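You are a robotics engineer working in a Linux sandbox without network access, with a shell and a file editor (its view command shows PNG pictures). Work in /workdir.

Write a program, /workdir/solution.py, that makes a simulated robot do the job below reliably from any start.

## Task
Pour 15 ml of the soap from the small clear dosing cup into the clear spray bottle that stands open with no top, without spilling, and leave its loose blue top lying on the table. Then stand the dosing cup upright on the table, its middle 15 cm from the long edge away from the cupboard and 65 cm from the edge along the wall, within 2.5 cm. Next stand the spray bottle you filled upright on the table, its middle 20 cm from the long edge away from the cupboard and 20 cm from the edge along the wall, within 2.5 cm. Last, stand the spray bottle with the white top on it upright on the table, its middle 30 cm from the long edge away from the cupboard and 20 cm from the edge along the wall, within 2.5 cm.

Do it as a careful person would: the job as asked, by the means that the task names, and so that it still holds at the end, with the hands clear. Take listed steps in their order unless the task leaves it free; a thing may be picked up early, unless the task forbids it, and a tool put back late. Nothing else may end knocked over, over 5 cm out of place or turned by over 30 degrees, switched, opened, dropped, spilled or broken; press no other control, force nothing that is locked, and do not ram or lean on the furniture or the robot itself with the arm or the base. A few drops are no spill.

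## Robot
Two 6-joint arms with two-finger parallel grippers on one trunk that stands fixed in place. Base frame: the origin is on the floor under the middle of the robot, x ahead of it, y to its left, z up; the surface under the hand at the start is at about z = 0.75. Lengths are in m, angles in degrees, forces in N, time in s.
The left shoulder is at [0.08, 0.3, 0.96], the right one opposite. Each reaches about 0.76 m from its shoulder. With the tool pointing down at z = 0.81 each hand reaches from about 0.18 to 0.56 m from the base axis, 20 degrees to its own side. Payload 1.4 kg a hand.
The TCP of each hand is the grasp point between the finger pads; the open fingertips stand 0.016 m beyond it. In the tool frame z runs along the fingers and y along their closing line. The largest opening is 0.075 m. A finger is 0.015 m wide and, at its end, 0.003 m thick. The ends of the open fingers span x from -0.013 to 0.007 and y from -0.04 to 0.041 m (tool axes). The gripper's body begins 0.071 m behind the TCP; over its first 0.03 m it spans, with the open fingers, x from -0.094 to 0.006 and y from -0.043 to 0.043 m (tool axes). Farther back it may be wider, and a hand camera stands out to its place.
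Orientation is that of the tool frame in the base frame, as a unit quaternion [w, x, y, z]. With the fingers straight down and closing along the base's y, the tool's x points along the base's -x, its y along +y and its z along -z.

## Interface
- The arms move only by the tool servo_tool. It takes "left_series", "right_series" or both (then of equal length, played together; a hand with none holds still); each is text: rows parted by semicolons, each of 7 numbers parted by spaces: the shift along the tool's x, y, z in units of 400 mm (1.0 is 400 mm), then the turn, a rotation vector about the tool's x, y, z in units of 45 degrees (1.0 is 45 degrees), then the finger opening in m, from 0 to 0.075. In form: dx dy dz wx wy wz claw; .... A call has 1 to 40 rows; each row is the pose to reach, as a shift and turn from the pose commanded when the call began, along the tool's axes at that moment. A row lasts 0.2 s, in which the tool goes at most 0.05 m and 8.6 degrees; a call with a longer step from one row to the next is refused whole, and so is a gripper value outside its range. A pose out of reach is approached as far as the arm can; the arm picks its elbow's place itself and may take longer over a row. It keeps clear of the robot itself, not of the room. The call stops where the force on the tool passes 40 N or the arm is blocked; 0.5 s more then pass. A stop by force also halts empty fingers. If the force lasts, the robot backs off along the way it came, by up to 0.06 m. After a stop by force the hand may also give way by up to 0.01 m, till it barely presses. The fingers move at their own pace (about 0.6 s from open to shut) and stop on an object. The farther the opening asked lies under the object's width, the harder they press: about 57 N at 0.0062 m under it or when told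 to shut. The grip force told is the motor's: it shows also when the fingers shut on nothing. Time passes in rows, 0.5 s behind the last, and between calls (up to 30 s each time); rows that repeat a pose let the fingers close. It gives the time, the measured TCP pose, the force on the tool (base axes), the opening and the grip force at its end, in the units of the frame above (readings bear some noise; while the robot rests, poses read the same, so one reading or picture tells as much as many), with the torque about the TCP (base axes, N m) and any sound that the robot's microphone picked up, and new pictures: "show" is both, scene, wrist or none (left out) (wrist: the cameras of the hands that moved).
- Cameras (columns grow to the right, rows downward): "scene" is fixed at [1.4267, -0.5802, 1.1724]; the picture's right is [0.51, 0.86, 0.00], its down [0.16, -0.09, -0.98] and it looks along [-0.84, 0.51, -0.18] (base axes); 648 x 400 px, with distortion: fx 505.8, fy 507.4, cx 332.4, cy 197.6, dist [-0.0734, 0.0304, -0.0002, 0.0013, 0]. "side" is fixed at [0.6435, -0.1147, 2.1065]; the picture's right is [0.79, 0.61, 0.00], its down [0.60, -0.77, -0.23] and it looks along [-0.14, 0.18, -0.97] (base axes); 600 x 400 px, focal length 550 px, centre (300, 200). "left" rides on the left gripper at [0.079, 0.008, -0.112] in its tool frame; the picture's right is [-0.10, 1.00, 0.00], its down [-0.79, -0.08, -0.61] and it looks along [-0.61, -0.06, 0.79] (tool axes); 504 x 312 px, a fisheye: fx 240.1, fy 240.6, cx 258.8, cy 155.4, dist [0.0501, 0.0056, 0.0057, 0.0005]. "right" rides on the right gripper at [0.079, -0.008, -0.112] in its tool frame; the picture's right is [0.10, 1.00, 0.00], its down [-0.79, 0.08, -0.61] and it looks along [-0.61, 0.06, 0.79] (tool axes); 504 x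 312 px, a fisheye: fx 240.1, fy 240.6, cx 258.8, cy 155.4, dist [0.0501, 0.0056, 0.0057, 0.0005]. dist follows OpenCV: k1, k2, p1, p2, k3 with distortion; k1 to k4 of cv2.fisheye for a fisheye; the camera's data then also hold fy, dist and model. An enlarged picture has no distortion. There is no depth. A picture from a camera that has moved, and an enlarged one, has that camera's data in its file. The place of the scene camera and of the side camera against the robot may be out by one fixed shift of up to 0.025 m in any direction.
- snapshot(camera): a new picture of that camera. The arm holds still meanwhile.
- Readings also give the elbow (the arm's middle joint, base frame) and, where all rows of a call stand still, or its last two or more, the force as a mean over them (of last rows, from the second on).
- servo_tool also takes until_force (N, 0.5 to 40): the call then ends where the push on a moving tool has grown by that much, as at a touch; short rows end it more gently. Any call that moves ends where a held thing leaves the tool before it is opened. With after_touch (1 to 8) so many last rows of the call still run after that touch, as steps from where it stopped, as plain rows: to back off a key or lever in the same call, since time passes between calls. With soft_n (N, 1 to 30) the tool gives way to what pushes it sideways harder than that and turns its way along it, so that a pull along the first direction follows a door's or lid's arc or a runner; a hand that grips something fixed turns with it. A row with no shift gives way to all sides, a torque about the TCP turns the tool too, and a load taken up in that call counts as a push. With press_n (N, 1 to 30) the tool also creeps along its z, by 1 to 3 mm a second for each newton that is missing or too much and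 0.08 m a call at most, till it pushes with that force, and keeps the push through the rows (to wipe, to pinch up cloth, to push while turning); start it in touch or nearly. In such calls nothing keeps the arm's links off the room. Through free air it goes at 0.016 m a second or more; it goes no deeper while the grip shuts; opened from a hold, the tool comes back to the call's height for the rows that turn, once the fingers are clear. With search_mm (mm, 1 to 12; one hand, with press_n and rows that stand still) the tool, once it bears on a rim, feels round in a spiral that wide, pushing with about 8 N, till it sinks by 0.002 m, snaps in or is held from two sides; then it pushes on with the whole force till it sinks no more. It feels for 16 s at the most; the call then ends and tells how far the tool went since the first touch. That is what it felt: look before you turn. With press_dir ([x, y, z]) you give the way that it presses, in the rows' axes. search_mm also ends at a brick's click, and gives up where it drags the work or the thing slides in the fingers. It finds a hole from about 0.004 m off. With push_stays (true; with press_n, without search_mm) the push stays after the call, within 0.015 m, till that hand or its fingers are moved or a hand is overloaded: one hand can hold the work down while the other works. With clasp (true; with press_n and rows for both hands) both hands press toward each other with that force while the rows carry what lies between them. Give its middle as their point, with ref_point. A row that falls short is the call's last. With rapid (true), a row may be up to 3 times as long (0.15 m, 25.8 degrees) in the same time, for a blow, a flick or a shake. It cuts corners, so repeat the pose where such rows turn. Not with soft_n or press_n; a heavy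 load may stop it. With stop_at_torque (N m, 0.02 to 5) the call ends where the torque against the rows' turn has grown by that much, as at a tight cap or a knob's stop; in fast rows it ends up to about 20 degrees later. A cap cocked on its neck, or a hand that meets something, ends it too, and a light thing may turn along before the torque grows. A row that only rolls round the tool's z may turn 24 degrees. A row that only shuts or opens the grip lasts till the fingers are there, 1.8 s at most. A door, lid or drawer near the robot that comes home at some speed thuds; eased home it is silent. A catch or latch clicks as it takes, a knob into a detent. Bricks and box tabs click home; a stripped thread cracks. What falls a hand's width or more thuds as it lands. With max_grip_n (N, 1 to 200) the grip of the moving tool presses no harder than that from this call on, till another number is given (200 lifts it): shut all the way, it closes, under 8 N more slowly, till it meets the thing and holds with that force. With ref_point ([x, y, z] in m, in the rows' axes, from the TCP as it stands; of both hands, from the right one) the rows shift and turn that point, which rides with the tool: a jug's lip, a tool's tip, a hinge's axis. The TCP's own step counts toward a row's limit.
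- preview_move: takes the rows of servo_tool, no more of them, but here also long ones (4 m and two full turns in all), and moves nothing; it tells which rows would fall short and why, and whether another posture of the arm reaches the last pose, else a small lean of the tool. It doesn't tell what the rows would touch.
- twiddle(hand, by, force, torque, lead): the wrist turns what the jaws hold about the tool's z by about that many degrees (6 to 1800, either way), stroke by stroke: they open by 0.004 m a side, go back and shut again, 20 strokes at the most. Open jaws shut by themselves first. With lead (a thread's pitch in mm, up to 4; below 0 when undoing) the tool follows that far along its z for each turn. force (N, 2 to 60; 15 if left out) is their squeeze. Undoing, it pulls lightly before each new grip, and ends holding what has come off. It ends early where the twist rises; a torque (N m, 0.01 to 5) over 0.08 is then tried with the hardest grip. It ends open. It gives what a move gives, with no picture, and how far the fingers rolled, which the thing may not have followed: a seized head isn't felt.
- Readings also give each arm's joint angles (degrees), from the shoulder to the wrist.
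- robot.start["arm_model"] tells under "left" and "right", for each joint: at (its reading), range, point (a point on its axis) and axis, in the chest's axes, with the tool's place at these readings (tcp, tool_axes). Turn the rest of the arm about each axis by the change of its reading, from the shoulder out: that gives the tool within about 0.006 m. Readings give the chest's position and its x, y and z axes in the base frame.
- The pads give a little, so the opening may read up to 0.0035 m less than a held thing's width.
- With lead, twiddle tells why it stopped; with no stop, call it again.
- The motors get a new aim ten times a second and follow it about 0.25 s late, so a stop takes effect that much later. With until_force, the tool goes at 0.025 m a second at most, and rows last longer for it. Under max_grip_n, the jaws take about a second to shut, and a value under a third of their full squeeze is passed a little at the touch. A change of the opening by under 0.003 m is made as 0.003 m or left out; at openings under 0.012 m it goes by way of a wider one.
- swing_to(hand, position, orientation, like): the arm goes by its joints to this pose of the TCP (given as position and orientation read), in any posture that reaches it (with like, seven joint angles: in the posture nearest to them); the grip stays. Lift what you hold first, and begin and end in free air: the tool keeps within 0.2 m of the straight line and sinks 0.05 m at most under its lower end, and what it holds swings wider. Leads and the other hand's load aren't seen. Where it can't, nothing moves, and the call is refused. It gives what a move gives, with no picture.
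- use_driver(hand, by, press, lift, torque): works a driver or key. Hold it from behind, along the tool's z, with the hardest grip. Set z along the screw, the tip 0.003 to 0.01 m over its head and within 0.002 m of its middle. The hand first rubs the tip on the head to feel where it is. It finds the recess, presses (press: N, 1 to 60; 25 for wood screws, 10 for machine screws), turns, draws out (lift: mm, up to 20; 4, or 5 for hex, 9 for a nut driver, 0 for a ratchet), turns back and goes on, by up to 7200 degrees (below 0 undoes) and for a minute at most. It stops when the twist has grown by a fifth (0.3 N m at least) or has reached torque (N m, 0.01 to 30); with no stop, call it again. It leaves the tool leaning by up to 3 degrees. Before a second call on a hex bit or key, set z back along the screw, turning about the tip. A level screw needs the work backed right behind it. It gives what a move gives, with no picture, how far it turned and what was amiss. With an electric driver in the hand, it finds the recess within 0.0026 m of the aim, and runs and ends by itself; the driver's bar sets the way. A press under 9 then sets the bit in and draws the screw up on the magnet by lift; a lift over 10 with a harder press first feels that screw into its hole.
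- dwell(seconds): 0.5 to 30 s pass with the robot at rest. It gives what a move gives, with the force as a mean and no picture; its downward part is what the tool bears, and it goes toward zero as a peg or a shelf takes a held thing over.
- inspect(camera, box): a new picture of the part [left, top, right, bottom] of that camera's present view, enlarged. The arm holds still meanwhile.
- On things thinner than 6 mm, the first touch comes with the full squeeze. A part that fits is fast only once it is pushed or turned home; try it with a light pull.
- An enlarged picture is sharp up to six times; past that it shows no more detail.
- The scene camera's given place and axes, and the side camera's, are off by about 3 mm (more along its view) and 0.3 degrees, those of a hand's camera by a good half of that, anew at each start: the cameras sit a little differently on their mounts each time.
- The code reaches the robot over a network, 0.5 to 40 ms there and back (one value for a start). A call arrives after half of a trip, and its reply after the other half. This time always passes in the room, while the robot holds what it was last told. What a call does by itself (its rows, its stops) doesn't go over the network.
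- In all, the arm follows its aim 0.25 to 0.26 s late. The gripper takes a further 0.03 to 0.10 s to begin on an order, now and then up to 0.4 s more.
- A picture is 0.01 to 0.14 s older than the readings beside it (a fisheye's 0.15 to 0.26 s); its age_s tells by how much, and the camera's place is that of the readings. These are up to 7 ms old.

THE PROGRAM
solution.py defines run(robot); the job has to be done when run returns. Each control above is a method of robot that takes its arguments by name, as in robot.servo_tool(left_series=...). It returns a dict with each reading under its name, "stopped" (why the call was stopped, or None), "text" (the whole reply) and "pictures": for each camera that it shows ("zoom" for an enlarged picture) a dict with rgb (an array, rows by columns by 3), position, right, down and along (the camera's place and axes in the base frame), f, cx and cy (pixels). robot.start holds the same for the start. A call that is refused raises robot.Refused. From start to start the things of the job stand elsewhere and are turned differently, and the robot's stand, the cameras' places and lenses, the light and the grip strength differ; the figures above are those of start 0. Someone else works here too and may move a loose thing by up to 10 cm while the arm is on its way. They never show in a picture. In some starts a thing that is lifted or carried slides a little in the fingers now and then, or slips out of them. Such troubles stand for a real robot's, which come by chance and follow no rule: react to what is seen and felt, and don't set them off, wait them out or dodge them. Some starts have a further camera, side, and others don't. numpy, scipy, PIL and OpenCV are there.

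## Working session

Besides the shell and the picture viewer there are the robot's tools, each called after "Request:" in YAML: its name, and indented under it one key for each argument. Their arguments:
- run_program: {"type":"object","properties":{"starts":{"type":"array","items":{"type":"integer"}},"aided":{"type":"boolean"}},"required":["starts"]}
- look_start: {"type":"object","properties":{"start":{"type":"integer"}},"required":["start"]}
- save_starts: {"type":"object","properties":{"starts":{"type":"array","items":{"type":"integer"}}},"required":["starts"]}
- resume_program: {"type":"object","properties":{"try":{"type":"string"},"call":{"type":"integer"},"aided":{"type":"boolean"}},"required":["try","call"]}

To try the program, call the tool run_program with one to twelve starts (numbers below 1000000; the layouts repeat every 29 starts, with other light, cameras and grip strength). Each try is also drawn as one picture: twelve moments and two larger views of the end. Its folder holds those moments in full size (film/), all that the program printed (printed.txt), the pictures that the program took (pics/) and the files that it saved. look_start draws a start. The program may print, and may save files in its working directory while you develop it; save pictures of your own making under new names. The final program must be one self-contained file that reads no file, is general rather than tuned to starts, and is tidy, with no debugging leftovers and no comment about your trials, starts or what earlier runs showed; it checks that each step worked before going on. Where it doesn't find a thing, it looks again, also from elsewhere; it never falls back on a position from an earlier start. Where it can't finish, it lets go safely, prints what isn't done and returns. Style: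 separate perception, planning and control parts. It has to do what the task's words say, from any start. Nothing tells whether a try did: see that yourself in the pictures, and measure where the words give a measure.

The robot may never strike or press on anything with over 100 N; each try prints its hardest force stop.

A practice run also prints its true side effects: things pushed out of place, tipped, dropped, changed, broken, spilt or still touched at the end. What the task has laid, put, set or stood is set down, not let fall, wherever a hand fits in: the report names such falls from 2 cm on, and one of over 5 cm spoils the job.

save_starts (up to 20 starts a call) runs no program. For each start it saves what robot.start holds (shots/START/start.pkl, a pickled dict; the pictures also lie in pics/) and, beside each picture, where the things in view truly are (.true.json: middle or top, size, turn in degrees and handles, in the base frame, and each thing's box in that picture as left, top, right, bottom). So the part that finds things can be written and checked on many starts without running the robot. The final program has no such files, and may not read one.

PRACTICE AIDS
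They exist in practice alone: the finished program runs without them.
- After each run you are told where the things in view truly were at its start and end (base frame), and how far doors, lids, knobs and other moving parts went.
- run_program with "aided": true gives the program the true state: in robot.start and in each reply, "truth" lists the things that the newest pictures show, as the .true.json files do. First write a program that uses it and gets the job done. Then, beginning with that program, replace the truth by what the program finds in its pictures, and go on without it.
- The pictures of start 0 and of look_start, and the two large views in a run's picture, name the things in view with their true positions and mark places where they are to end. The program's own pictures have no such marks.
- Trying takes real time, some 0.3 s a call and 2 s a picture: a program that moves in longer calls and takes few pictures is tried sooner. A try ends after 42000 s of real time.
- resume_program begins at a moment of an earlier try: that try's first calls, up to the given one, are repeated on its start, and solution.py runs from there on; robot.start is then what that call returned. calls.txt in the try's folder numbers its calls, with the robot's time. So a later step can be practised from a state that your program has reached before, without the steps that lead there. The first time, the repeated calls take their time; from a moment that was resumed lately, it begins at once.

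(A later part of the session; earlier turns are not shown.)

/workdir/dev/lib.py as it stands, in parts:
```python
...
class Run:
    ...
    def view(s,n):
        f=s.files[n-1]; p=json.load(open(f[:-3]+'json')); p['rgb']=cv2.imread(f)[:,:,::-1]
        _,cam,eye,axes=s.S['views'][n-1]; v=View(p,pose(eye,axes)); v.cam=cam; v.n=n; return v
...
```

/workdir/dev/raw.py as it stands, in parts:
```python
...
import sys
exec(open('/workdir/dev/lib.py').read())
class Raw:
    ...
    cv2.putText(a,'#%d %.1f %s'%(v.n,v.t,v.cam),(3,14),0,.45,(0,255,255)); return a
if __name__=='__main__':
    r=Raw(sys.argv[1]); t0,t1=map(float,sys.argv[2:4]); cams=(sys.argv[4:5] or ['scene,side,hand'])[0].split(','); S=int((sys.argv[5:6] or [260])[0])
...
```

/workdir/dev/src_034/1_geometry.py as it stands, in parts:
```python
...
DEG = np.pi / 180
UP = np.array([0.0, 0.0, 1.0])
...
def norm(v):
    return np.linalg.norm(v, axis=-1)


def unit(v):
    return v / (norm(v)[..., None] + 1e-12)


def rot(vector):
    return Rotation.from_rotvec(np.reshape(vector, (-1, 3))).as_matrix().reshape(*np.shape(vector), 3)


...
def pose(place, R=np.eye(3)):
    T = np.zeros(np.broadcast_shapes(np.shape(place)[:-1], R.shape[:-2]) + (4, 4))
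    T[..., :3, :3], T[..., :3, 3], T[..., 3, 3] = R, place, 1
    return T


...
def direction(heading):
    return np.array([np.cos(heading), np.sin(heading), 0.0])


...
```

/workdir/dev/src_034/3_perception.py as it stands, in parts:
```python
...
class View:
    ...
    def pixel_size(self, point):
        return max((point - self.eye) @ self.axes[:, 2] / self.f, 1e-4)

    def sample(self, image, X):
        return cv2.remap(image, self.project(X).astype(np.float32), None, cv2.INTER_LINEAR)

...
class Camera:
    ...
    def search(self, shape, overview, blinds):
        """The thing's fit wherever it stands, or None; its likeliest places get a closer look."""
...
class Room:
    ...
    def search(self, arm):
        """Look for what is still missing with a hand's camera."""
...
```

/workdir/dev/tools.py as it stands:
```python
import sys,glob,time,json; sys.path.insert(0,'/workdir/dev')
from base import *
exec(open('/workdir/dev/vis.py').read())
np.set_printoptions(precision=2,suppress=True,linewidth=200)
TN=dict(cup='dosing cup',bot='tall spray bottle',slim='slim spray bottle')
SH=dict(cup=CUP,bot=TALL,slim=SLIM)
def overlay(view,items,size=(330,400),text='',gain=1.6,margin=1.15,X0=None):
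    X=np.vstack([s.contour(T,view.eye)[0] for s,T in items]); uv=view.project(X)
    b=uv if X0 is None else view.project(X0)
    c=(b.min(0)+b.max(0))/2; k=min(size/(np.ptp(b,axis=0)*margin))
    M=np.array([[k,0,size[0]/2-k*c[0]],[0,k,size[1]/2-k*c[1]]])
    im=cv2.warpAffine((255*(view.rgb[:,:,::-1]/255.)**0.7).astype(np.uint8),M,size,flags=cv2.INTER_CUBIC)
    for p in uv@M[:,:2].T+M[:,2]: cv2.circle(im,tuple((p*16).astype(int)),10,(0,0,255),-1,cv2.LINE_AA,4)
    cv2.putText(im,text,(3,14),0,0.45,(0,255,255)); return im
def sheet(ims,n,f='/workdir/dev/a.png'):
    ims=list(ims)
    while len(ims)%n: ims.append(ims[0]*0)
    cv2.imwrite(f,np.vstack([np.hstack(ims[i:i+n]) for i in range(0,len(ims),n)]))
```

View /workdir/dev/a.png

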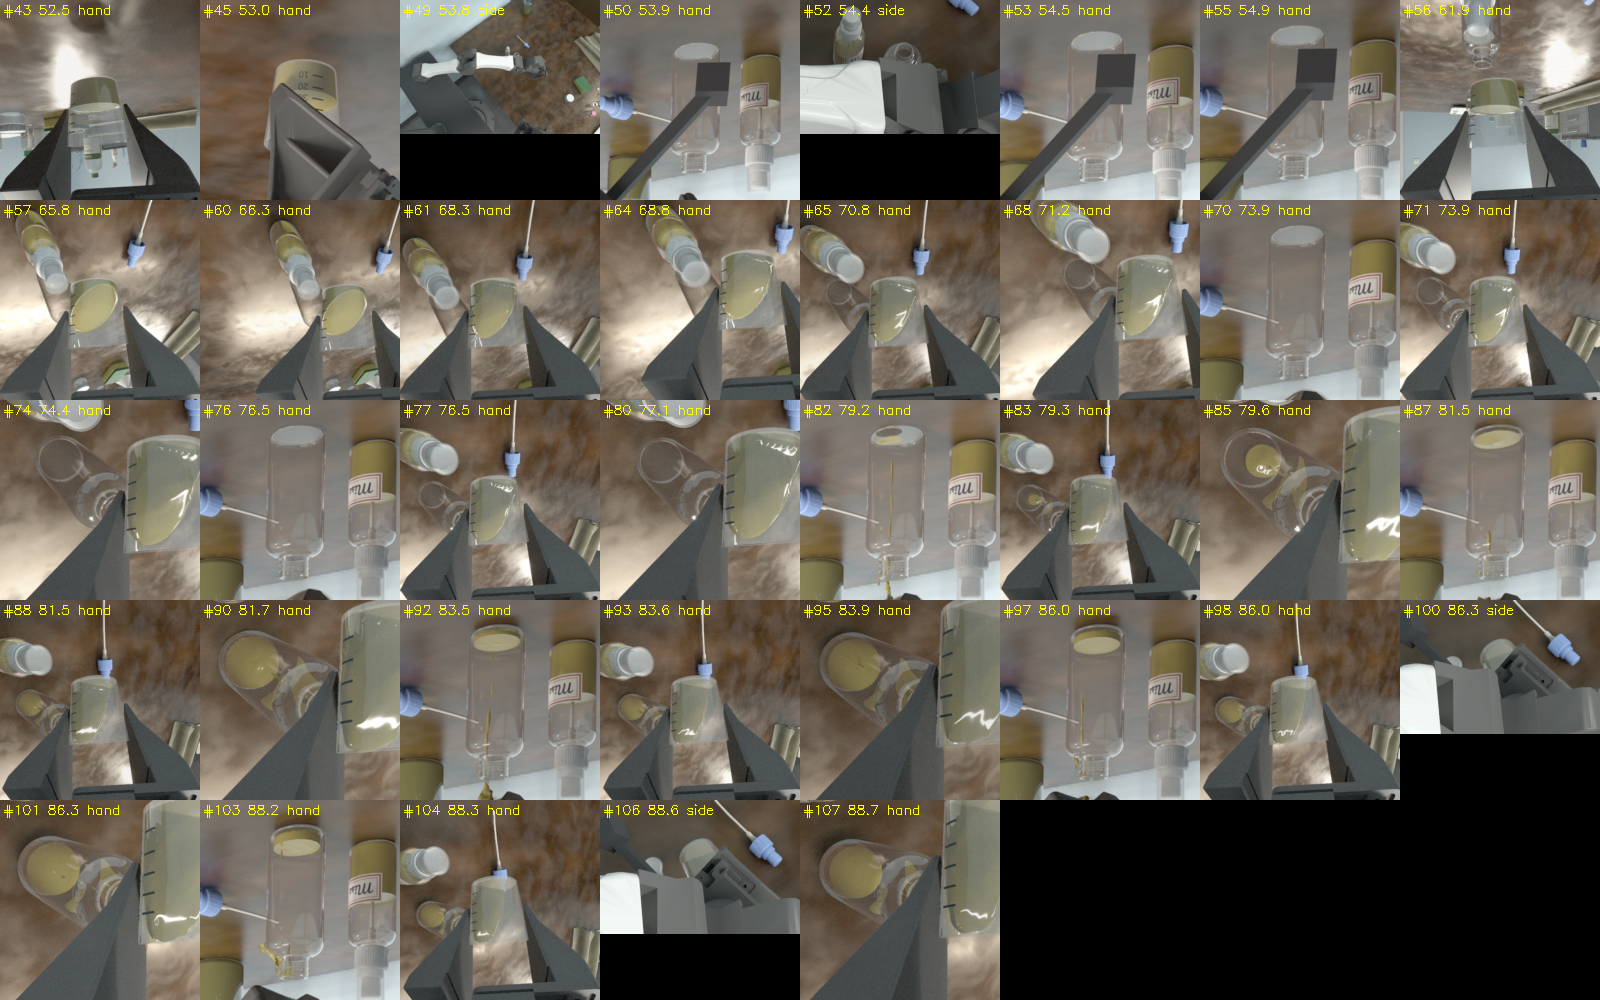

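```bash
cd /workdir && awk '/POUR spin/{p=1} /PUT/{if(p)exit} p' runs/033_start353/trace.txt | grep -v soap | cut -c1-175 | sed 's/  */ /g' | awk '!(/WATCH/ && last~/WATCH/){print} {last=$0}' | head -90
```

```text
 49.8 POUR spin 45 heading -110
 49.8 plan pour 0.17
 49.8 plan carry the dosing cup 1.09
 58.9 move left 29 to [579. 111. 919.] miss [-1.5 0.8 -3.5] q [ 13. 41. 73. 26. 50. -36.] F [-6. -0. -1.] w 44.3
 58.9 #52 HELD cup 0.80 vis 0.72 [-4.3 8.4 5. ] [ 0.7 0.4 -0. ] tilt 1.0
 58.9 learn True [ 0.1 -0.1 -0. ] shift [ 1. 14. -2.] twist [-1.3 4.7 0.6] vs truth [-3.4 24.9 -0.3] tilt 1.3/2 hold [ 2.4 2.8 28.8] 39.3
 58.9 SLIPPED
 62.9 move left 16 to [585. 109. 902.] miss [-0.9 0.8 -1.9] q [ 25. 43. 69. 33. 88. -51.] F [-2. 1. -0.] w 44.3
 62.9 #53 HELD cup 0.79 vis 0.65 [1.1 0.8 1.1] [0.3 0. 0.1] tilt 39.5
 62.9 #54 scene bot 0.87 vis 1.00 [2.4 0.3 1. ] [-0.1 0. 0. ] tilt 0.1
 62.9 #55 scene cup 0.75 vis 0.71 [ 2. -10.7 -3.3] [-2.3 2. 1. ] tilt 36.7
 62.9 #56 left bot 0.69 vis 0.50 [ 4.7 13.7 4.6] [-0.1 -0.6 0. ] tilt 0.6
 62.9 learn True [ -3.6 -10.2 -4.4] shift [-0. 8. -5.] twist [-0.3 3.4 -0.3] vs truth [-4.9 10.9 -0.7] tilt 37.6/38 hold [ 1.1 2.8 28.9] 39.3
 62.9 WATCH lip [-2.9 -0.1 39.8] tilt 37.6 ml 0.00 true [-3.8 2.4 40.2] 38
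 65.5 move left 4 to [584. 110. 894.] miss [-1.2 -0.3 -3.3] q [ 28. 45. 70. 32. 99. -56.] F [ 2. -1. 2.] w 44.3
 65.5 #57 HELD cup 0.76 vis 0.67 [ 1.4 -0.8 0.2] [0.2 0.1 0.1] tilt 49.4
 65.5 #58 scene bot 0.86 vis 1.00 [2.5 0.3 1. ] [-0.1 0. 0. ] tilt 0.1
 65.5 #59 scene cup 0.78 vis 0.79 [3.4 0.2 1. ] [-0.1 1.1 1.2] tilt 49.0
 65.5 #60 left bot 0.63 vis 0.36 [1.3 0.1 0.2] [-0.3 -1.6 0. ] tilt 1.7
 65.5 learn True [-0. 0. -0.3] shift [ 2. 8. -4.] twist [ 0.6 3.9 -0.7] vs truth [-5.2 10.9 -1. ] tilt 49.2/50 hold [ 0.9 2.8 28.7] 39.3
 65.5 WATCH lip [-13.1 -0.8 27.5] tilt 49.2 ml 0.00 true [-14.1 2. 28.2] 50
 67.7 move left 4 to [577. 90. 888.] miss [-0.5 0.5 -2.5] q [ 32. 46. 70. 30. 105. -56.] F [ 4. -2. 2.] w 44.3
 68.5 move left 1 to [577. 90. 888.] miss [-1.6 0.9 -2.7] q [ 32. 46. 70. 30. 104. -56.] F [-8. 5. -2.] w 44.3
 69.2 move left 1 to [577. 90. 888.] miss [ 0.9 -1. 1.3] q [ 32. 46. 70. 30. 105. -56.] F [-3. 2. 1.] w 44.3
 69.2 #61 HELD cup 0.77 vis 0.67 [ 1.8 -1.2 -0.1] [ 0.3 -0. 0.1] tilt 54.2
 69.2 #62 scene bot 0.86 vis 1.00 [2.5 0.3 1. ] [-0.1 0. 0. ] tilt 0.1
 69.2 #63 scene cup 0.89 vis 0.79 [ 1.3 0.2 -0.5] [-0.4 -0.6 -0.9] tilt 54.0
 69.2 #64 left bot 0.83 vis 0.59 [-0.9 -1. 2.6] [-1.3 -0.7 0. ] tilt 1.5
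 69.2 learn True [ 1.5 0.2 -0.7] shift [ 4. 7. -5.] twist [1.1 4.1 0.5] vs truth [-4.6 11.6 -1.4] tilt 54.5/55 hold [ 1.4 2.8 28.7] 39.7
 69.2 WATCH lip [ 5.7 1.5 23.9] tilt 54.5 ml 0.00 true [ 5.6 4. 25.1] 55
 71.8 move left 6 to [577. 90. 889.] miss [-1. 0.6 -3.9] q [ 33. 46. 70. 30. 108. -56.] F [-1. 2. -0.] w 44.3
 71.8 #67 HELD cup 0.75 vis 0.65 [ 2.2 -1.5 -0.5] [0.3 0.1 0.2] tilt 57.1
 71.8 #68 scene bot 0.87 vis 1.00 [2.6 0.3 1. ] [-0.1 0. 0. ] tilt 0.1
 71.8 #69 scene cup 0.89 vis 0.79 [ 0.1 -0.2 0.6] [-0.5 -0.2 -0.6] tilt 56.4
 71.8 #70 left bot 0.86 vis 0.54 [-0.7 0.8 2.1] [-0.7 -0.2 0. ] tilt 0.7
 71.8 learn True [ 0.3 -0.4 -0.1] shift [ 5. 6. -5.] twist [1.2 4.3 0.8] vs truth [-4. 11.4 -1.4] tilt 56.8/57 hold [ 2. 2.8 28.6] 40.1
 71.8 WATCH lip [ 5.9 -1.4 18.6] tilt 56.8 ml 0.00 true [ 5.8 0.4 19.7] 57
 74.7 move left 7 to [577. 89. 889.] miss [-1. 0.2 -1.5] q [ 33. 47. 70. 30. 111. -57.] F [-5. 4. -0.] w 44.3
 74.7 WATCH lip [ 6.2 -1.1 19.6] tilt 59.9 ml 0.00 true [ 5.9 1.8 20.9] 60
 74.7 #73 HELD cup 0.75 vis 0.68 [-0.3 2.2 2.8] [0.1 0. 0.1] tilt 60.3
 74.7 #74 scene bot 0.87 vis 1.00 [2.8 0.4 1.1] [-0.1 0. 0. ] tilt 0.1
 74.7 #75 scene cup 0.90 vis 0.78 [ 1. -0.5 0.3] [-0.5 -0. -0.3] tilt 59.4
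 74.7 #76 left bot 0.90 vis 0.61 [-1.4 2.5 3.7] [ 0.1 -0.1 0. ] tilt 0.2
 74.7 learn True [ 0.5 -0.8 -0.6] shift [ 5. 6. -5.] twist [1.2 4.1 0.9] vs truth [-5. 11.1 -1.7] tilt 59.8/60 hold [ 2.7 2.8 28.4] 40.1
 74.7 WATCH lip [ 6.7 -1. 19.6] tilt 59.8 ml 0.00 true [ 5.9 1.7 21. ] 60
 77.3 move left 6 to [577. 88. 889.] miss [ 0. 0.4 -1.4] q [ 34. 48. 69. 31. 114. -57.] F [-6. 4. -1.] w 44.3
 77.3 WATCH lip [ 5.6 -0.3 18.8] tilt 62.6 ml 0.00 true [ 5.4 1.8 20.4] 63
 77.3 #79 HELD cup 0.73 vis 0.67 [-0.4 1.9 2.6] [0.1 0. 0.1] tilt 63.0
 77.3 #80 scene cup 0.86 vis 0.77 [-0.7 -0.2 0.1] [-0.1 -0.1 -0.2] tilt 62.6
 77.3 #81 left bot 0.92 vis 0.61 [-0.3 0.4 0.1] [0.9 0.2 0. ] tilt 0.9
 77.3 learn True [ 0.1 -0.1 0.1] shift [ 5. 6. -5.] twist [1.1 4. 0.7] vs truth [-4.2 11.3 -1.7] tilt 62.5/63 hold [ 2.8 2.8 28.3] 40.0
 79.5 move left 6 to [577. 87. 889.] miss [ 0.3 -0.3 -0.6] q [ 35. 49. 68. 30. 116. -58.] F [-4. 4. 0.] w 44.3
 79.5 WATCH lip [ 6.2 0.4 18.8] tilt 65.2 ml 0.11 true [ 5.5 3.2 19.9] 66
 79.5 #84 HELD cup 0.75 vis 0.67 [-0.4 1.8 2.8] [ 0.1 -0. 0.1] tilt 65.6
 79.5 #85 scene cup 0.88 vis 0.78 [-0.6 -0.3 -0. ] [ 0.2 -0.1 -0.1] tilt 65.5
 79.5 #86 left bot 0.90 vis 0.59 [-1. 1.3 6.7] [0.8 0.2 0. ] tilt 0.8
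 79.5 learn True [-0.1 -0. -0.9] shift [ 5. 6. -6.] twist [1.2 4. 0.8] vs truth [-5.8 11.2 -1.6] tilt 65.3/66 hold [ 3.6 2.8 27.9] 39.9
 81.7 move left 6 to [577. 87. 889.] miss [ 1.9 -0.9 1. ] q [ 36. 50. 67. 30. 119. -59.] F [ 4. -2. 1.] w 44.3
 81.7 WATCH lip [ 6.3 2.1 19.5] tilt 68.1 ml 2.71 true [ 5.1 5.4 20.3] 69
 81.7 #89 HELD cup 0.79 vis 0.67 [-0.7 1.6 3. ] [0. 0. 0.1] tilt 68.3
 81.7 #90 scene cup 0.92 vis 0.77 [-0.9 -0.6 -0.5] [ 0.5 -0.2 -0.1] tilt 68.6
 81.7 #91 left bot 0.90 vis 0.60 [-1.8 1.5 7.9] [ 0.3 -0.1 0. ] tilt 0.3
 81.7 learn True [ 0.3 -0. -1.1] shift [ 5. 6. -7.] twist [1.3 3.9 1.1] vs truth [-6.1 10.9 -1.4] tilt 68.3/69 hold [ 4.4 2.8 27.4] 39.7
 83.9 move left 6 to [578. 86. 889.] miss [-1.3 0.1 -3.1] q [ 36. 50. 67. 30. 122. -60.] F [1. 0. 1.] w 44.3
 83.9 WATCH lip [ 6.3 -1.3 14.5] tilt 71.0 ml 5.52 true [ 5.4 2.6 16.7] 71
 83.9 #94 HELD cup 0.78 vis 0.68 [-0.6 1.4 2.5] [0.1 0. 0.1] tilt 71.1
 83.9 #95 scene cup 0.91 vis 0.78 [-1. -1. 0.6] [ 0.5 -0.2 -0.2] tilt 71.5
 83.9 #96 side cup 0.67 vis 0.33 [ 14.9 10.1 -32. ] [ 0. -0.1 -0.4] tilt 71.1
 83.9 #97 left bot 0.91 vis 0.56 [-1.9 2.1 6.1] [0.2 0.1 0. ] tilt 0.2
 83.9 learn True [ 2.1 -1.2 1.5] shift [ 6. 7. -5.] twist [1.6 3.1 2.6] vs truth [-3.7 10.9 -1.2] tilt 71.4/72 hold [ 4.4 2.8 28.3] 39.3
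 86.1 move left 6 to [577. 85. 889.] miss [-0.1 -0.5 0.1] q [ 37. 51. 67. 30. 125. -60.] F [0. 1. 2.] w 44.1
 86.1 WATCH lip [ 6.5 -0. 17. ] tilt 73.6 ml 7.62 true [ 6.3 1. 18.3] 73
 86.1 #100 HELD cup 0.78 vis 0.68 [-1. 1.3 2.9] [-0.1 0. -0.1] tilt 73.2
 86.1 #101 scene cup 0.93 vis 0.78 [-4.1 -0.3 -0.2] [-0.8 0.2 -0.3] tilt 72.7
 86.1 #102 side cup 0.74 vis 0.37 [ 10.9 9.3 -27.6] [-0.3 -0. -0.4] tilt 73.3
 86.1 #103 left bot 0.90 vis 0.54 [-1.4 0.8 10.9] [0.5 0.4 0. ] tilt 0.6
 86.1 learn True [ 0.9 -0.2 0.3] shift [ 8. 7. -4.] twist [2. 3.2 3.4] vs truth [-2.7 11.4 -0.8] tilt 73.8/73 hold [ 5.1 2.8 28.5] 39.4
 88.3 move left 6 to [577. 83. 889.] miss [-0.7 0.4 1.7] q [ 38. 51. 68. 28. 127. -60.] F [0. 0. 2.] w 44.1
 88.3 WATCH lip [ 5.9 -1. 17.8] tilt 76.2 ml 8.56 true [ 5.8 -0.1 19. ] 75
 88.3 #106 HELD cup 0.79 vis 0.68 [-1. 1.1 2.8] [-0.1 0. -0.1] tilt 76.0
 88.3 #107 scene cup 0.93 vis 0.80 [-4.1 -0.8 -0.6] [-0.9 0.3 -0.2] tilt 75.3
 88.3 #108 side cup 0.78 vis 0.39 [ 9.8 8.3 -26.2] [-0.4 0.1 -0.2] tilt 75.8
 88.3 #109 left bot 0.82 vis 0.57 [-1.6 1.4 2.8] [0.9 0.8 0. ] tilt 1.2
 88.3 learn True [ 0.6 -0.4 0.6] shift [ 8. 7. -4.] twist [1.9 3. 3.4] vs truth [-2.5 10.8 -0.7] tilt 76.2/75 hold [ 5.2 2.8 28.6] 39.4
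 90.7 move left 7 to [577. 82. 890.] miss [ 1.9 -1.4 2.6] q [ 38. 52. 67. 27. 130. -61.] F [-6. 7. 0.] w 44.1
 90.7 WATCH lip [ 6.7 2.4 17.8] tilt 79.2 ml 12.30 true [ 6.9 3.2 18.5] 79
 90.7 #112 HELD cup 0.62 vis 0.67 [1.4 1.1 0.3] [-0.1 0.1 0.1] tilt 79.0
 90.7 #113 scene cup 0.92 vis 0.80 [-5.4 -1.2 -1.4] [-0.3 -0.1 -0.9] tilt 78.9
 90.7 #114 side cup 0.80 vis 0.40 [ 9.7 8.5 -28. ] [-0.4 0.1 -0.4] tilt 78.8
 90.7 #115 left bot 0.82 vis 0.57 [-0.9 1.2 4.3] [0.6 0.4 0. ] tilt 0.7
```

```bash
cd /workdir/dev && cat > t_stream.py <<'E'
"""collect rectified level views of aided pours with the true lip offset -> /tmp/stream.pkl"""
import sys,re
exec(open('/workdir/dev/lib.py').read())
US,ZS=np.arange(-0.022,0.0221,0.0004),np.arange(0.0,0.120,0.0004)
out=[]
for d in sorted(glob.glob('/workdir/runs/02[79]_*')+glob.glob('/workdir/runs/03[0-3]_*')+glob.glob('/workdir/runs/023_*')):
    try: r=Run(d.split('/')[-1])
    except Exception: continue
    L=open(d+'/trace.txt').read().split('\n')
    shots=[float(l.split()[1]) for l in open(d+'/calls.txt') if 'inspect' in l]
    fitted={f[0] for f in r.S['fits']}; used=set(); head=None; np_=0
    for i,l in enumerate(L):
        if 'POUR spin' in l: head=float(l.split()[-1])*DEG; np_+=1
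        m=re.search(r'soap bot (\w+)',l)
        if not m or head is None or np_>1 or 'WATCH' not in L[i+1]: continue
        t=float(l.split()[0]); v=[float(x) for x in re.findall(r'-?\d+\.?\d*',L[i+1])]
        if len(v)<10: continue
        ns=[n for n,cam,*_ in r.S['views'] if cam==m[1] and n not in fitted and n not in used and abs(shots[n-1]-t)<.25]
        if not ns: continue
        n=ns[0]; used.add(n); V=r.view(n)
        F=[f for f in r.S['fits'] if f[1]==m[1] and f[2]=='bot' and f[0]<n][-1]
        T=pose(V.eye-F[8])@F[6]
        a=unit(np.cross(T[:3,3]-V.eye,T[:3,2]))
        X=T[:3,3]+ZS[:,None,None]*T[:3,2]+US[:,None]*a
        true=rot(UP*head)@[v[6]-6,v[7],0]; est=rot(UP*head)@[v[1]-6,v[2],0]
        out.append(dict(run=d.split('/')[-1],cam=m[1],n=n,t=t,tilt=v[9],true=true@a,est=est@a,along=direction(head)@a,facing=direction(head)@np.cross(a,UP),rgb=V.sample(V.rgb,X),px=V.pixel_size(T[:3,3])))
pickle.dump(out,open('/tmp/stream.pkl','wb')); print(len(out),len({(o['run'],o['cam']) for o in out}))
E
python3 t_stream.py && cat > /tmp/s2.py <<'E'
import sys
exec(open('/workdir/dev/lib.py').read())
D=pickle.load(open('/tmp/stream.pkl','rb')); keys=sorted({(o['run'],o['cam']) for o in D})
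rng=np.random.default_rng(int(sys.argv[1])); ims=[]
for k in [keys[i] for i in rng.choice(len(keys),10,replace=False)]:
    S=[o for o in D if (o['run'],o['cam'])==k][-7:]
    row=[]
    for o in S:
        a=(255*(o['rgb'][::-1,:,::-1]/255.)**.65).astype(np.uint8).copy(); x=int(55+o['true']/.4); cv2.line(a,(x,0),(x,10),(0,0,255)); cv2.putText(a,k[0][:3]+k[0][9:]+k[1][:2],(2,295),0,.4,(0,255,255)); row.append(a)
    while len(row)<7: row.append(row[0]*0)
    ims.append(np.hstack(row))
sheet(ims,2)
E
python3 /tmp/s2.py 0
```

```text
935 114
```

View /workdir/dev/a.png

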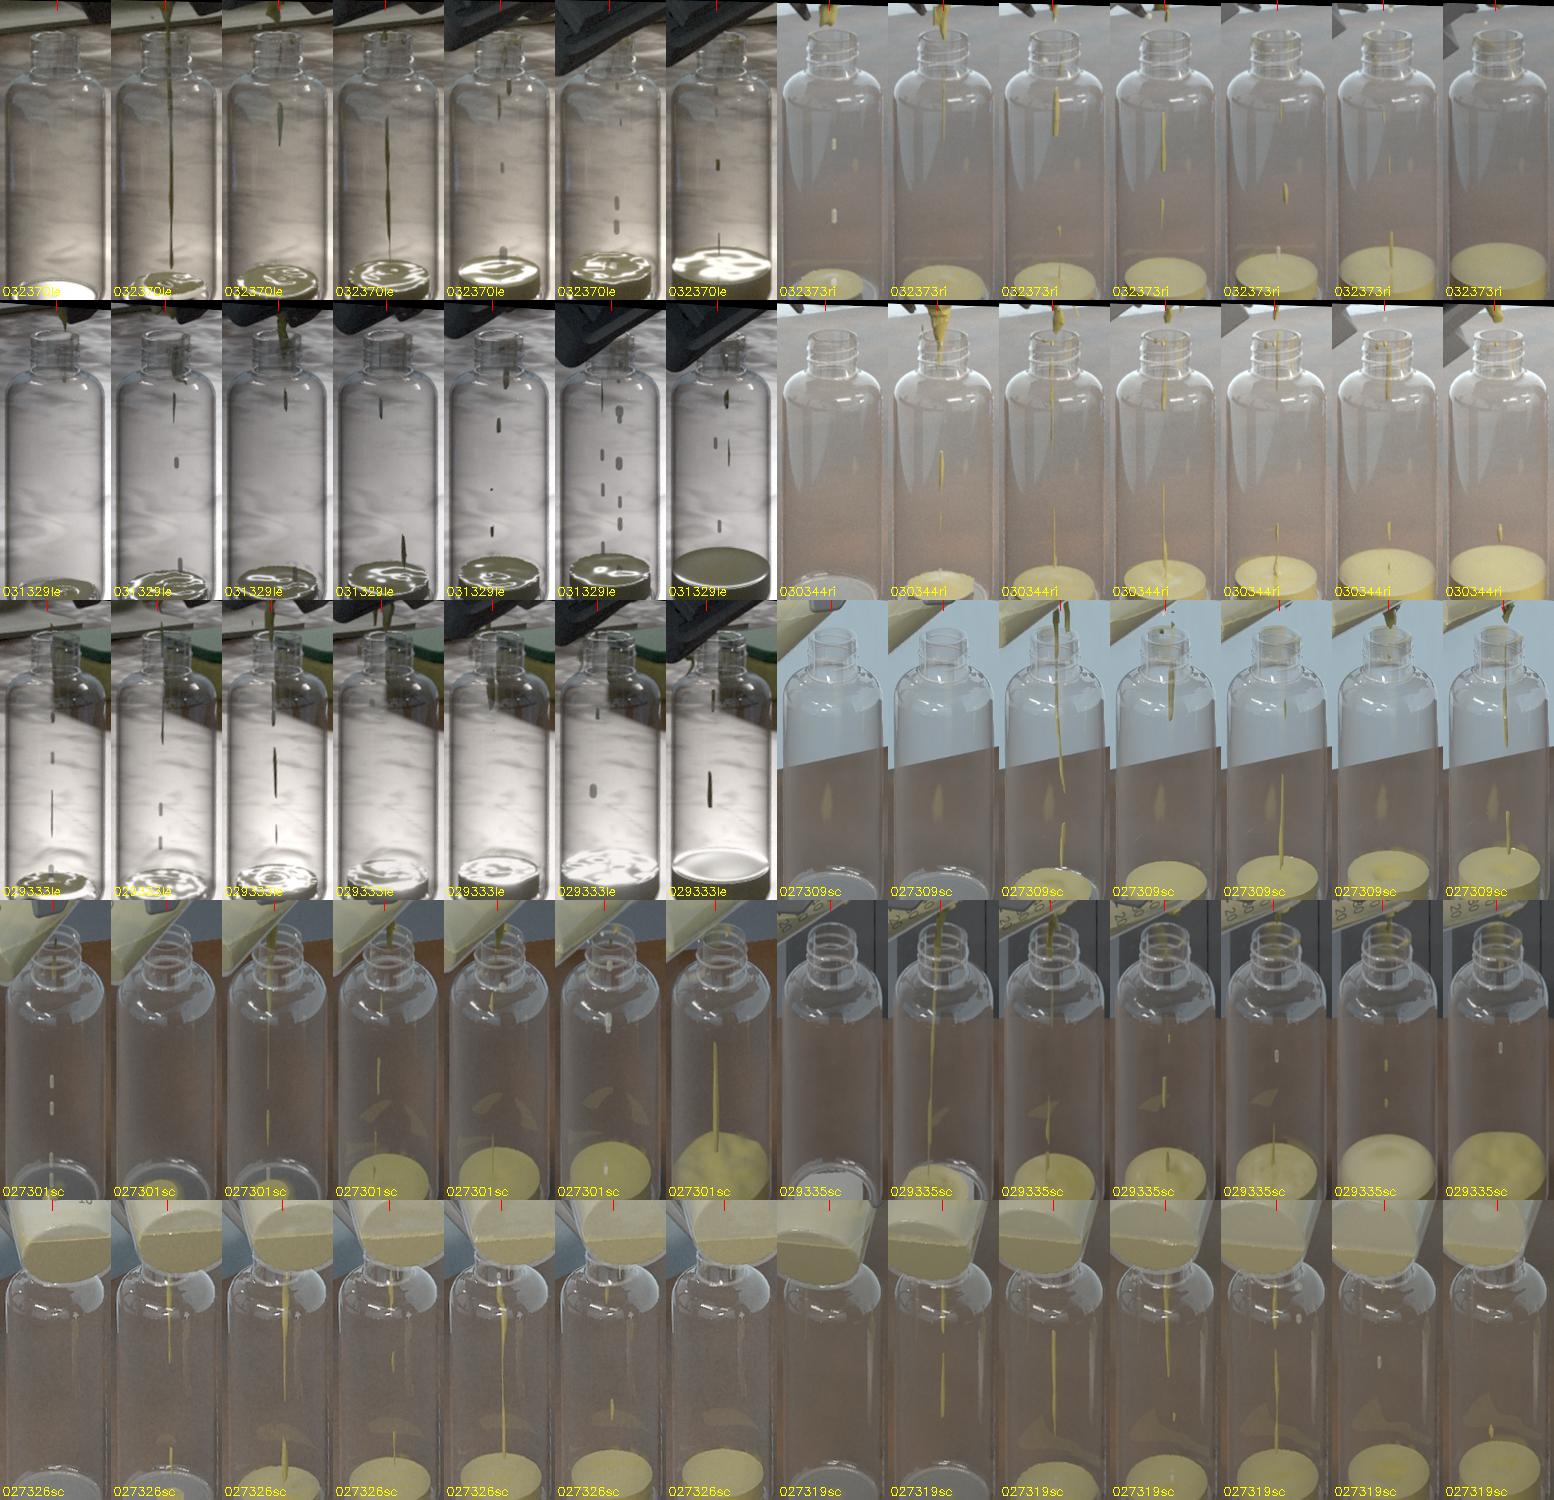

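```bash
cd /workdir/dev && cat > t_stream2.py <<'E'
import sys
exec(open('/workdir/dev/lib.py').read())
D=pickle.load(open('/tmp/stream.pkl','rb')); keys=sorted({(o['run'],o['cam']) for o in D})
US,ZS=np.arange(-22,22.1,0.4),np.arange(0.0,120,0.4)
def det(a,dry,z0=34,z1=84,k=5):
    sl=np.s_[int(z0/.4):int(z1/.4),20:91]
    d=cv2.GaussianBlur(np.log(np.float32(a[sl])+10)-np.log(np.float32(dry[sl])+10),(0,0),1,sigmaY=4)
    d=norm(d-np.median(d,1,keepdims=True))
    r=cv2.morphologyEx(d,cv2.MORPH_TOPHAT,np.ones((1,11)))
    w=np.maximum(r-max(0.08,k*np.median(d)),0).mean(0)
    if w.sum()<1e-9: return 0,0,0
    u=US[20:91]; m=w@u/w.sum(); return m,np.sqrt(w@(u-m)**2/w.sum()),w.sum()
R=[]
for key in keys:
    S=[o for o in D if (o['run'],o['cam'])==key]
    for p,o in zip(S,S[1:]):
        o['det']=det(o['rgb'],S[0]['rgb']); R.append((*o['det'],o['true'],o['est'],p['true'],o['along'],o['tilt'],o['cam']=='scene',keys.index(key)))
R=np.array(R); pickle.dump(R,open('/tmp/R.pkl','wb'))
for name,c in (('scene',R[:,8]==1),('hand',R[:,8]==0)):
    print(name,c.sum(),'true sd %.2f, true-est sd %.2f'%(R[c,3].std(),(R[c,3]-R[c,4]).std()))
    for lo,hi in ((1e-9,.005),(.005,.02),(.02,.06),(.06,9)):
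        for s0,s1 in ((0,1.5),(1.5,99)):
            i=c&(R[:,2]>lo)&(R[:,2]<=hi)&(R[:,1]>=s0)&(R[:,1]<s1); e=R[i,0]-R[i,3]
            if i.sum()>2: print('  w %.3f sp %.1f n %d mean %.2f sd %.2f mad %.2f max %.1f corr %.2f'%(lo,s0,i.sum(),e.mean(),e.std(),1.48*np.median(abs(e)),abs(e).max(),np.corrcoef(R[i,0],R[i,3])[0,1]))
i=(R[:,2]>.005)&(R[:,1]<2.5)
for a0,a1 in ((0,.3),(.3,.6),(.6,1)):
    j=i&(abs(R[:,6])>a0)&(abs(R[:,6])<=a1); A=np.c_[R[j,3],R[j,5],R[j,6],R[j,6]*(R[j,7]-70)/10]; x=np.linalg.lstsq(A,R[j,0],rcond=None)[0]; print(a0,j.sum(),x,(R[j,0]-A@x).std())
# per pour: mean of (seen-est) against mean of (true-est)
P=np.array([[np.mean(R[j,0]-R[j,4]),np.mean(R[j,3]-R[j,4]),j.sum(),R[j,8][0],k] for k in range(len(keys)) if (j:=i&(R[:,9]==k)).sum()>=3])
for c in (1,0):
    Q=P[P[:,3]==c]; print(c,len(Q),np.corrcoef(Q[:,0],Q[:,1])[0,1],Q[:,0].std(),Q[:,1].std(),(Q[:,0]-Q[:,1]).std())
for p in P[(abs(P[:,:2])>2.8).any(1)]: print(keys[int(p[4])],p[:3])
E
python3 t_stream2.py
```

```text
scene 352 true sd 1.16, true-est sd 0.83
  w 0.000 sp 1.5 n 6 mean 0.26 sd 5.42 mad 6.24 max 10.5 corr -0.15
  w 0.005 sp 1.5 n 10 mean -1.26 sd 5.46 mad 4.26 max 10.7 corr 0.02
  w 0.020 sp 0.0 n 6 mean -2.53 sd 5.08 mad 2.77 max 11.3 corr -0.26
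  w 0.020 sp 1.5 n 17 mean -2.13 sd 4.28 mad 5.53 max 7.4 corr 0.34
  w 0.060 sp 0.0 n 90 mean 0.07 sd 2.63 mad 2.38 max 11.1 corr 0.18
  w 0.060 sp 1.5 n 205 mean -2.16 sd 3.49 mad 3.55 max 11.7 corr -0.15
hand 469 true sd 1.60, true-est sd 1.24
  w 0.000 sp 0.0 n 8 mean -1.94 sd 5.83 mad 4.33 max 13.1 corr -0.34
  w 0.005 sp 0.0 n 9 mean -0.63 sd 5.22 mad 2.10 max 13.5 corr -0.68
  w 0.020 sp 0.0 n 20 mean 0.61 sd 2.61 mad 2.89 max 5.6 corr 0.26
  w 0.020 sp 1.5 n 4 mean 0.14 sd 1.42 mad 1.85 max 1.9 corr 0.67
  w 0.060 sp 0.0 n 266 mean 0.23 sd 2.30 mad 1.79 max 9.1 corr 0.35
  w 0.060 sp 1.5 n 85 mean 0.58 sd 2.52 mad 2.47 max 6.9 corr 0.35
0 249 [ 0.54  0.06 -2.48  3.22] 1.807412928295546
0.3 169 [ 0.65  0.   -4.17  4.22] 2.2867407404414553
0.6 77 [ 0.35  0.11 -1.36  3.19] 2.2946888756788937
1 27 0.4221248770642804 2.2108189781913947 0.6775722168969049 2.0204324741731954
0 65 0.17877261743666936 1.4992439994456621 1.132102783804498 1.709540394879989
('027_start301', 'scene') [-4.87 -0.12  3.  ]
('029_start329', 'left') [ 3.5  -0.08  5.  ]
('029_start332', 'left') [1.82 2.83 6.  ]
('029_start333', 'left') [-1.31 -2.93  7.  ]
('031_start317', 'scene') [-3.03  0.02  4.  ]
('031_start325', 'left') [ 3.23 -0.18  6.  ]
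('031_start340', 'right') [-3.47  0.09  5.  ]
('032_start376', 'scene') [-4.5  -0.11  5.  ]
('033_start329', 'left') [ 2.95 -0.41  5.  ]
('033_start369', 'scene') [3.68 0.53 4.  ]
('033_start376', 'scene') [-4.67 -0.31  5.  ]
```

```bash
cd /workdir/dev && cat > /tmp/s3.py <<'E'
import sys
exec(open('/workdir/dev/lib.py').read())
D=pickle.load(open('/tmp/stream.pkl','rb')); ims=[]
for s in sys.argv[1:]:
    a,b,c=s.split(':'); k=(a+'_start'+b,c)
    S=[o for o in D if (o['run'],o['cam'])==k][-7:]
    row=[]
    for o in S:
        a=(255*(o['rgb'][::-1,:,::-1]/255.)**.65).astype(np.uint8).copy(); x=int(55+o['true']/.4); cv2.line(a,(x,0),(x,10),(0,0,255)); cv2.putText(a,k[0][:3]+k[0][9:]+k[1][:2]+' %.0f'%o['tilt'] if row else 'al %.2f'%o['along'],(2,295),0,.4,(0,255,255)); row.append(a)
    while len(row)<7: row.append(row[0]*0)
    ims.append(np.hstack(row))
sheet(ims,2)
E
python3 /tmp/s3.py 029:329:left 033:329:left 031:325:left 031:340:right 031:317:scene 032:376:scene 033:369:scene 033:376:scene
```

```text
(no output)
```

View /workdir/dev/a.png

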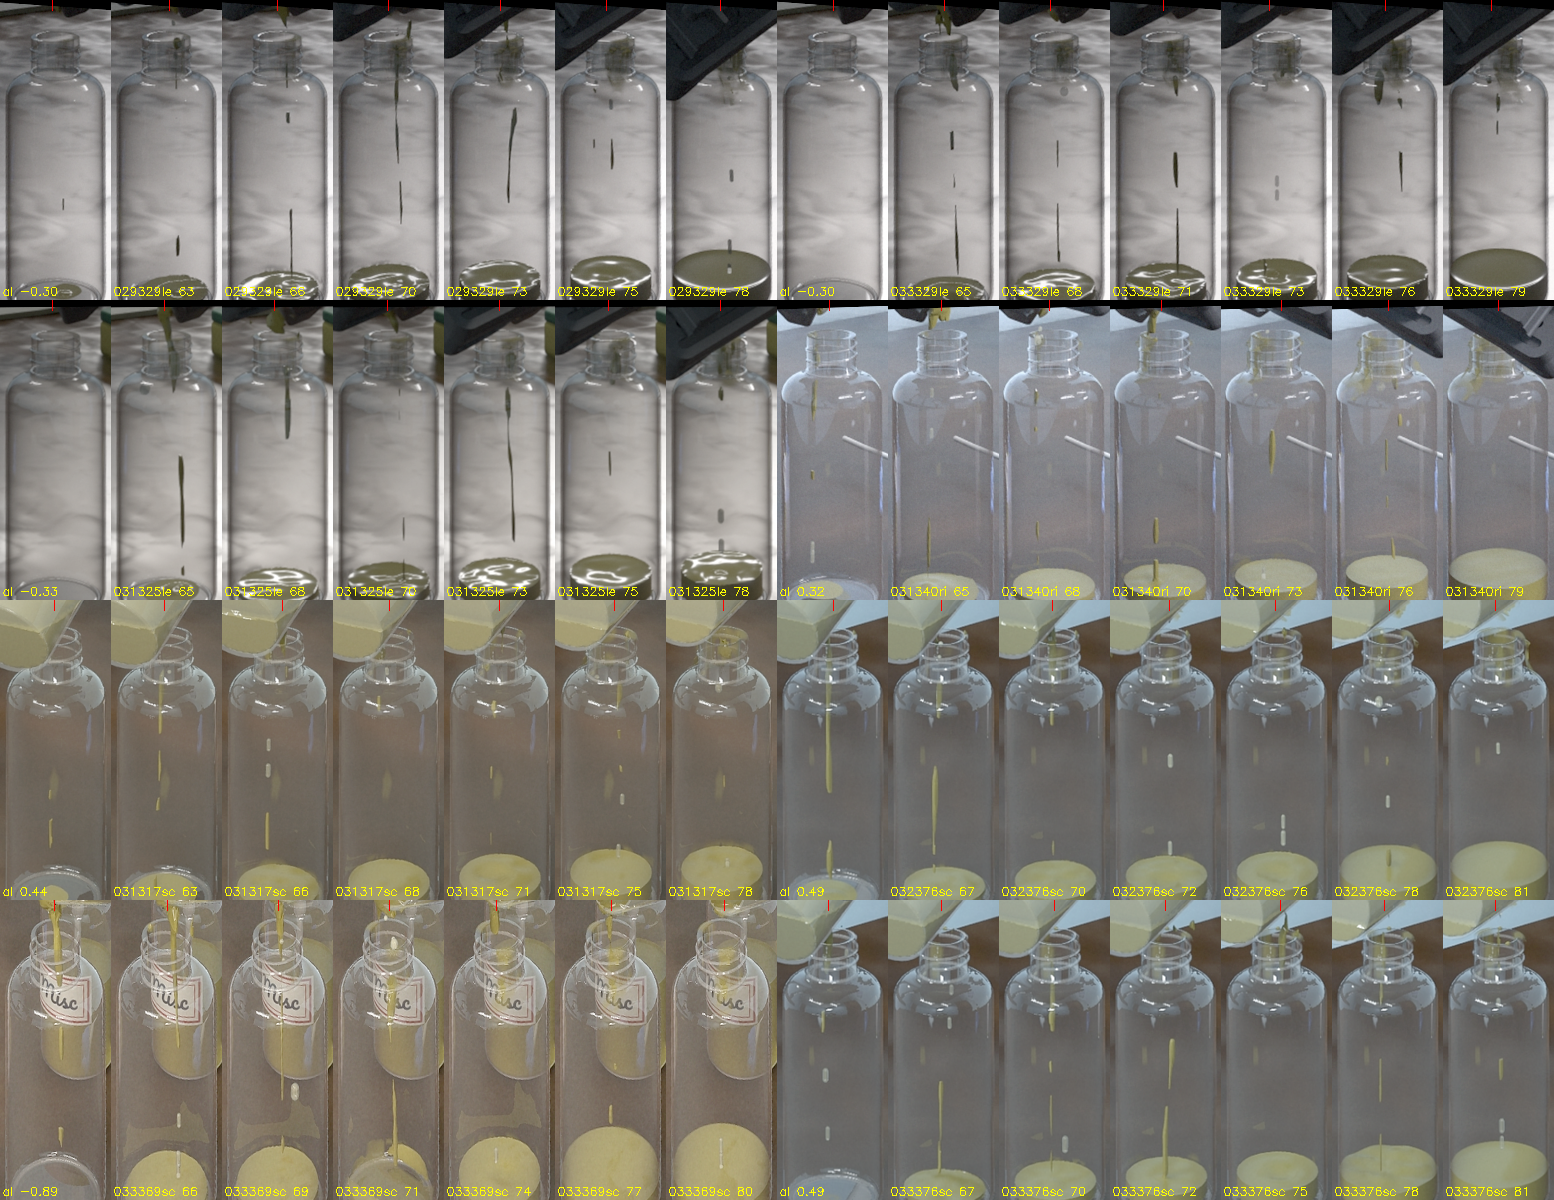

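```bash
cd /workdir/dev && cat > t_stream2.py <<'E'
import sys
exec(open('/workdir/dev/lib.py').read())
D=pickle.load(open('/tmp/stream.pkl','rb')); keys=sorted({(o['run'],o['cam']) for o in D})
US=np.arange(-22,22.1,0.4)
def ridge(a,k=5):
    l,r=a[:,k:-k]-a[:,:-2*k],a[:,k:-k]-a[:,2*k:]
    return np.sqrt(np.maximum((l*r).sum(-1),0))
def det(a,dry,z0=38,z1=82,full=False):
    sl=np.s_[int(z0/.4):int(z1/.4),25:86]
    A,B=(cv2.GaussianBlur(np.log(np.float32(x[sl])+10),(0,0),.8,sigmaY=3) for x in (a,dry))
    r=np.minimum(ridge(A-B),ridge(A))
    w=np.maximum(r-.15,0)
    if full: return w
    w=w.mean(0)
    if w.sum()<1e-9: return 0,0,0
    u=US[30:81]; m=w@u/w.sum(); return m,np.sqrt(w@(u-m)**2/w.sum()),w.sum()
R=[]
for key in keys:
    S=[o for o in D if (o['run'],o['cam'])==key]
    for p,o in zip(S,S[1:]):
        o['det']=det(o['rgb'],S[0]['rgb']); o['dry']=S[0]['rgb']; R.append((*o['det'],o['true'],o['est'],p['est'],o['along'],o['tilt'],o['cam']=='scene',keys.index(key),o['facing']))
R=np.array(R)
if __name__=='__main__':
  for name,c in (('scene',R[:,8]==1),('hand',R[:,8]==0)):
    print(name,c.sum())
    for lo,hi in ((1e-9,.005),(.005,.02),(.02,.06),(.06,.2),(.2,99)):
        for s0,s1 in ((0,1.5),(1.5,99)):
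            i=c&(R[:,2]>lo)&(R[:,2]<=hi)&(R[:,1]>=s0)&(R[:,1]<s1); e=R[i,0]-R[i,4]
            if i.sum()>2: print('  w %.3f sp %.1f n %d mean %.2f sd %.2f max %.1f'%(lo,s0,i.sum(),e.mean(),e.std(),abs(e).max()))
  ok=(R[:,2]>.02)
  for a0,a1 in ((0,.25),(.25,.45),(.45,.7),(.7,1)):
    j=ok&(abs(R[:,6])>a0)&(abs(R[:,6])<=a1); A=np.c_[R[j,4],R[j,5],R[j,3]-R[j,4],R[j,6],R[j,6]*(R[j,7]-70)/10]; x=np.linalg.lstsq(A,R[j,0],rcond=None)[0]; print(a0,j.sum(),'est,prev,err,along,along*tilt',x,(R[j,0]-A@x).std())
  for t in range(57,82,3):
    j=ok&(abs(R[:,6])>.4)&(R[:,7]>=t)&(R[:,7]<t+3)
    if j.sum(): e=(R[j,0]-R[j,3])/R[j,6]; print('tilt',t,j.sum(),'along offset %.1f sd %.1f'%(np.median(e),e.std()))
  for name,c in (('scene',1),('hand',0)):
   for g in (0,.3,.5,.7):
    res=[]
    for k in range(len(keys)):
        b=0
        for r in R[ok&(R[:,9]==k)&(R[:,8]==c)]:
            res.append(r[0]-b); b+=g*(r[0]-.6*r[4]-b)
    res=np.array(res); print(name,g,'rms %.2f >4: %.3f >5: %.3f'%(np.sqrt(np.mean(res**2)),np.mean(abs(res)>4),np.mean(abs(res)>5)))
E
python3 t_stream2.py
```

```text
scene 352
  w 0.000 sp 0.0 n 16 mean -4.63 sd 4.37 max 12.3
  w 0.000 sp 1.5 n 3 mean -1.08 sd 2.58 max 4.3
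  w 0.005 sp 0.0 n 12 mean -2.70 sd 4.15 max 9.9
  w 0.005 sp 1.5 n 7 mean 1.28 sd 4.00 max 6.6
  w 0.020 sp 0.0 n 26 mean -3.66 sd 4.75 max 10.9
  w 0.020 sp 1.5 n 5 mean -6.60 sd 0.77 max 7.6
  w 0.060 sp 0.0 n 57 mean -1.13 sd 3.55 max 11.4
  w 0.060 sp 1.5 n 25 mean -1.88 sd 2.98 max 7.2
  w 0.200 sp 0.0 n 128 mean -0.35 sd 2.35 max 7.2
  w 0.200 sp 1.5 n 46 mean -1.46 sd 2.12 max 5.6
hand 469
  w 0.000 sp 0.0 n 15 mean -0.35 sd 2.72 max 4.4
  w 0.005 sp 0.0 n 14 mean -0.05 sd 1.67 max 3.3
  w 0.020 sp 0.0 n 36 mean -0.09 sd 2.22 max 5.3
  w 0.020 sp 1.5 n 4 mean 1.03 sd 1.61 max 3.7
  w 0.060 sp 0.0 n 72 mean 0.25 sd 2.39 max 7.0
  w 0.060 sp 1.5 n 12 mean -0.38 sd 2.33 max 5.3
  w 0.200 sp 0.0 n 191 mean 0.45 sd 2.47 max 7.1
  w 0.200 sp 1.5 n 27 mean 0.66 sd 2.59 max 5.6
0 187 est,prev,err,along,along*tilt [ 0.84  0.04  0.53 -1.08  0.88] 1.5686445114887195
0.25 239 est,prev,err,along,along*tilt [ 0.79 -0.03  0.77 -4.82  4.26] 2.4793498542877104
0.45 49 est,prev,err,along,along*tilt [-0.23  0.34 -1.07 -6.51  0.71] 2.604208496027325
0.7 154 est,prev,err,along,along*tilt [ 0.07 -0.43 -0.44 -1.02  2.  ] 2.3917839495483277
tilt 60 12 along offset -3.9 sd 5.7
tilt 63 33 along offset -3.4 sd 4.4
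tilt 66 49 along offset -3.4 sd 5.3
tilt 69 44 along offset -3.1 sd 3.2
tilt 72 43 along offset -1.4 sd 5.3
tilt 75 39 along offset 0.0 sd 5.3
tilt 78 36 along offset -1.2 sd 4.7
tilt 81 4 along offset -0.2 sd 1.8
scene 0 rms 3.22 >4: 0.160 >5: 0.098
scene 0.3 rms 2.80 >4: 0.136 >5: 0.080
scene 0.5 rms 2.82 >4: 0.150 >5: 0.084
scene 0.7 rms 2.91 >4: 0.150 >5: 0.087
hand 0 rms 2.53 >4: 0.135 >5: 0.061
hand 0.3 rms 2.41 >4: 0.111 >5: 0.056
hand 0.5 rms 2.46 >4: 0.114 >5: 0.070
hand 0.7 rms 2.53 >4: 0.120 >5: 0.061
```

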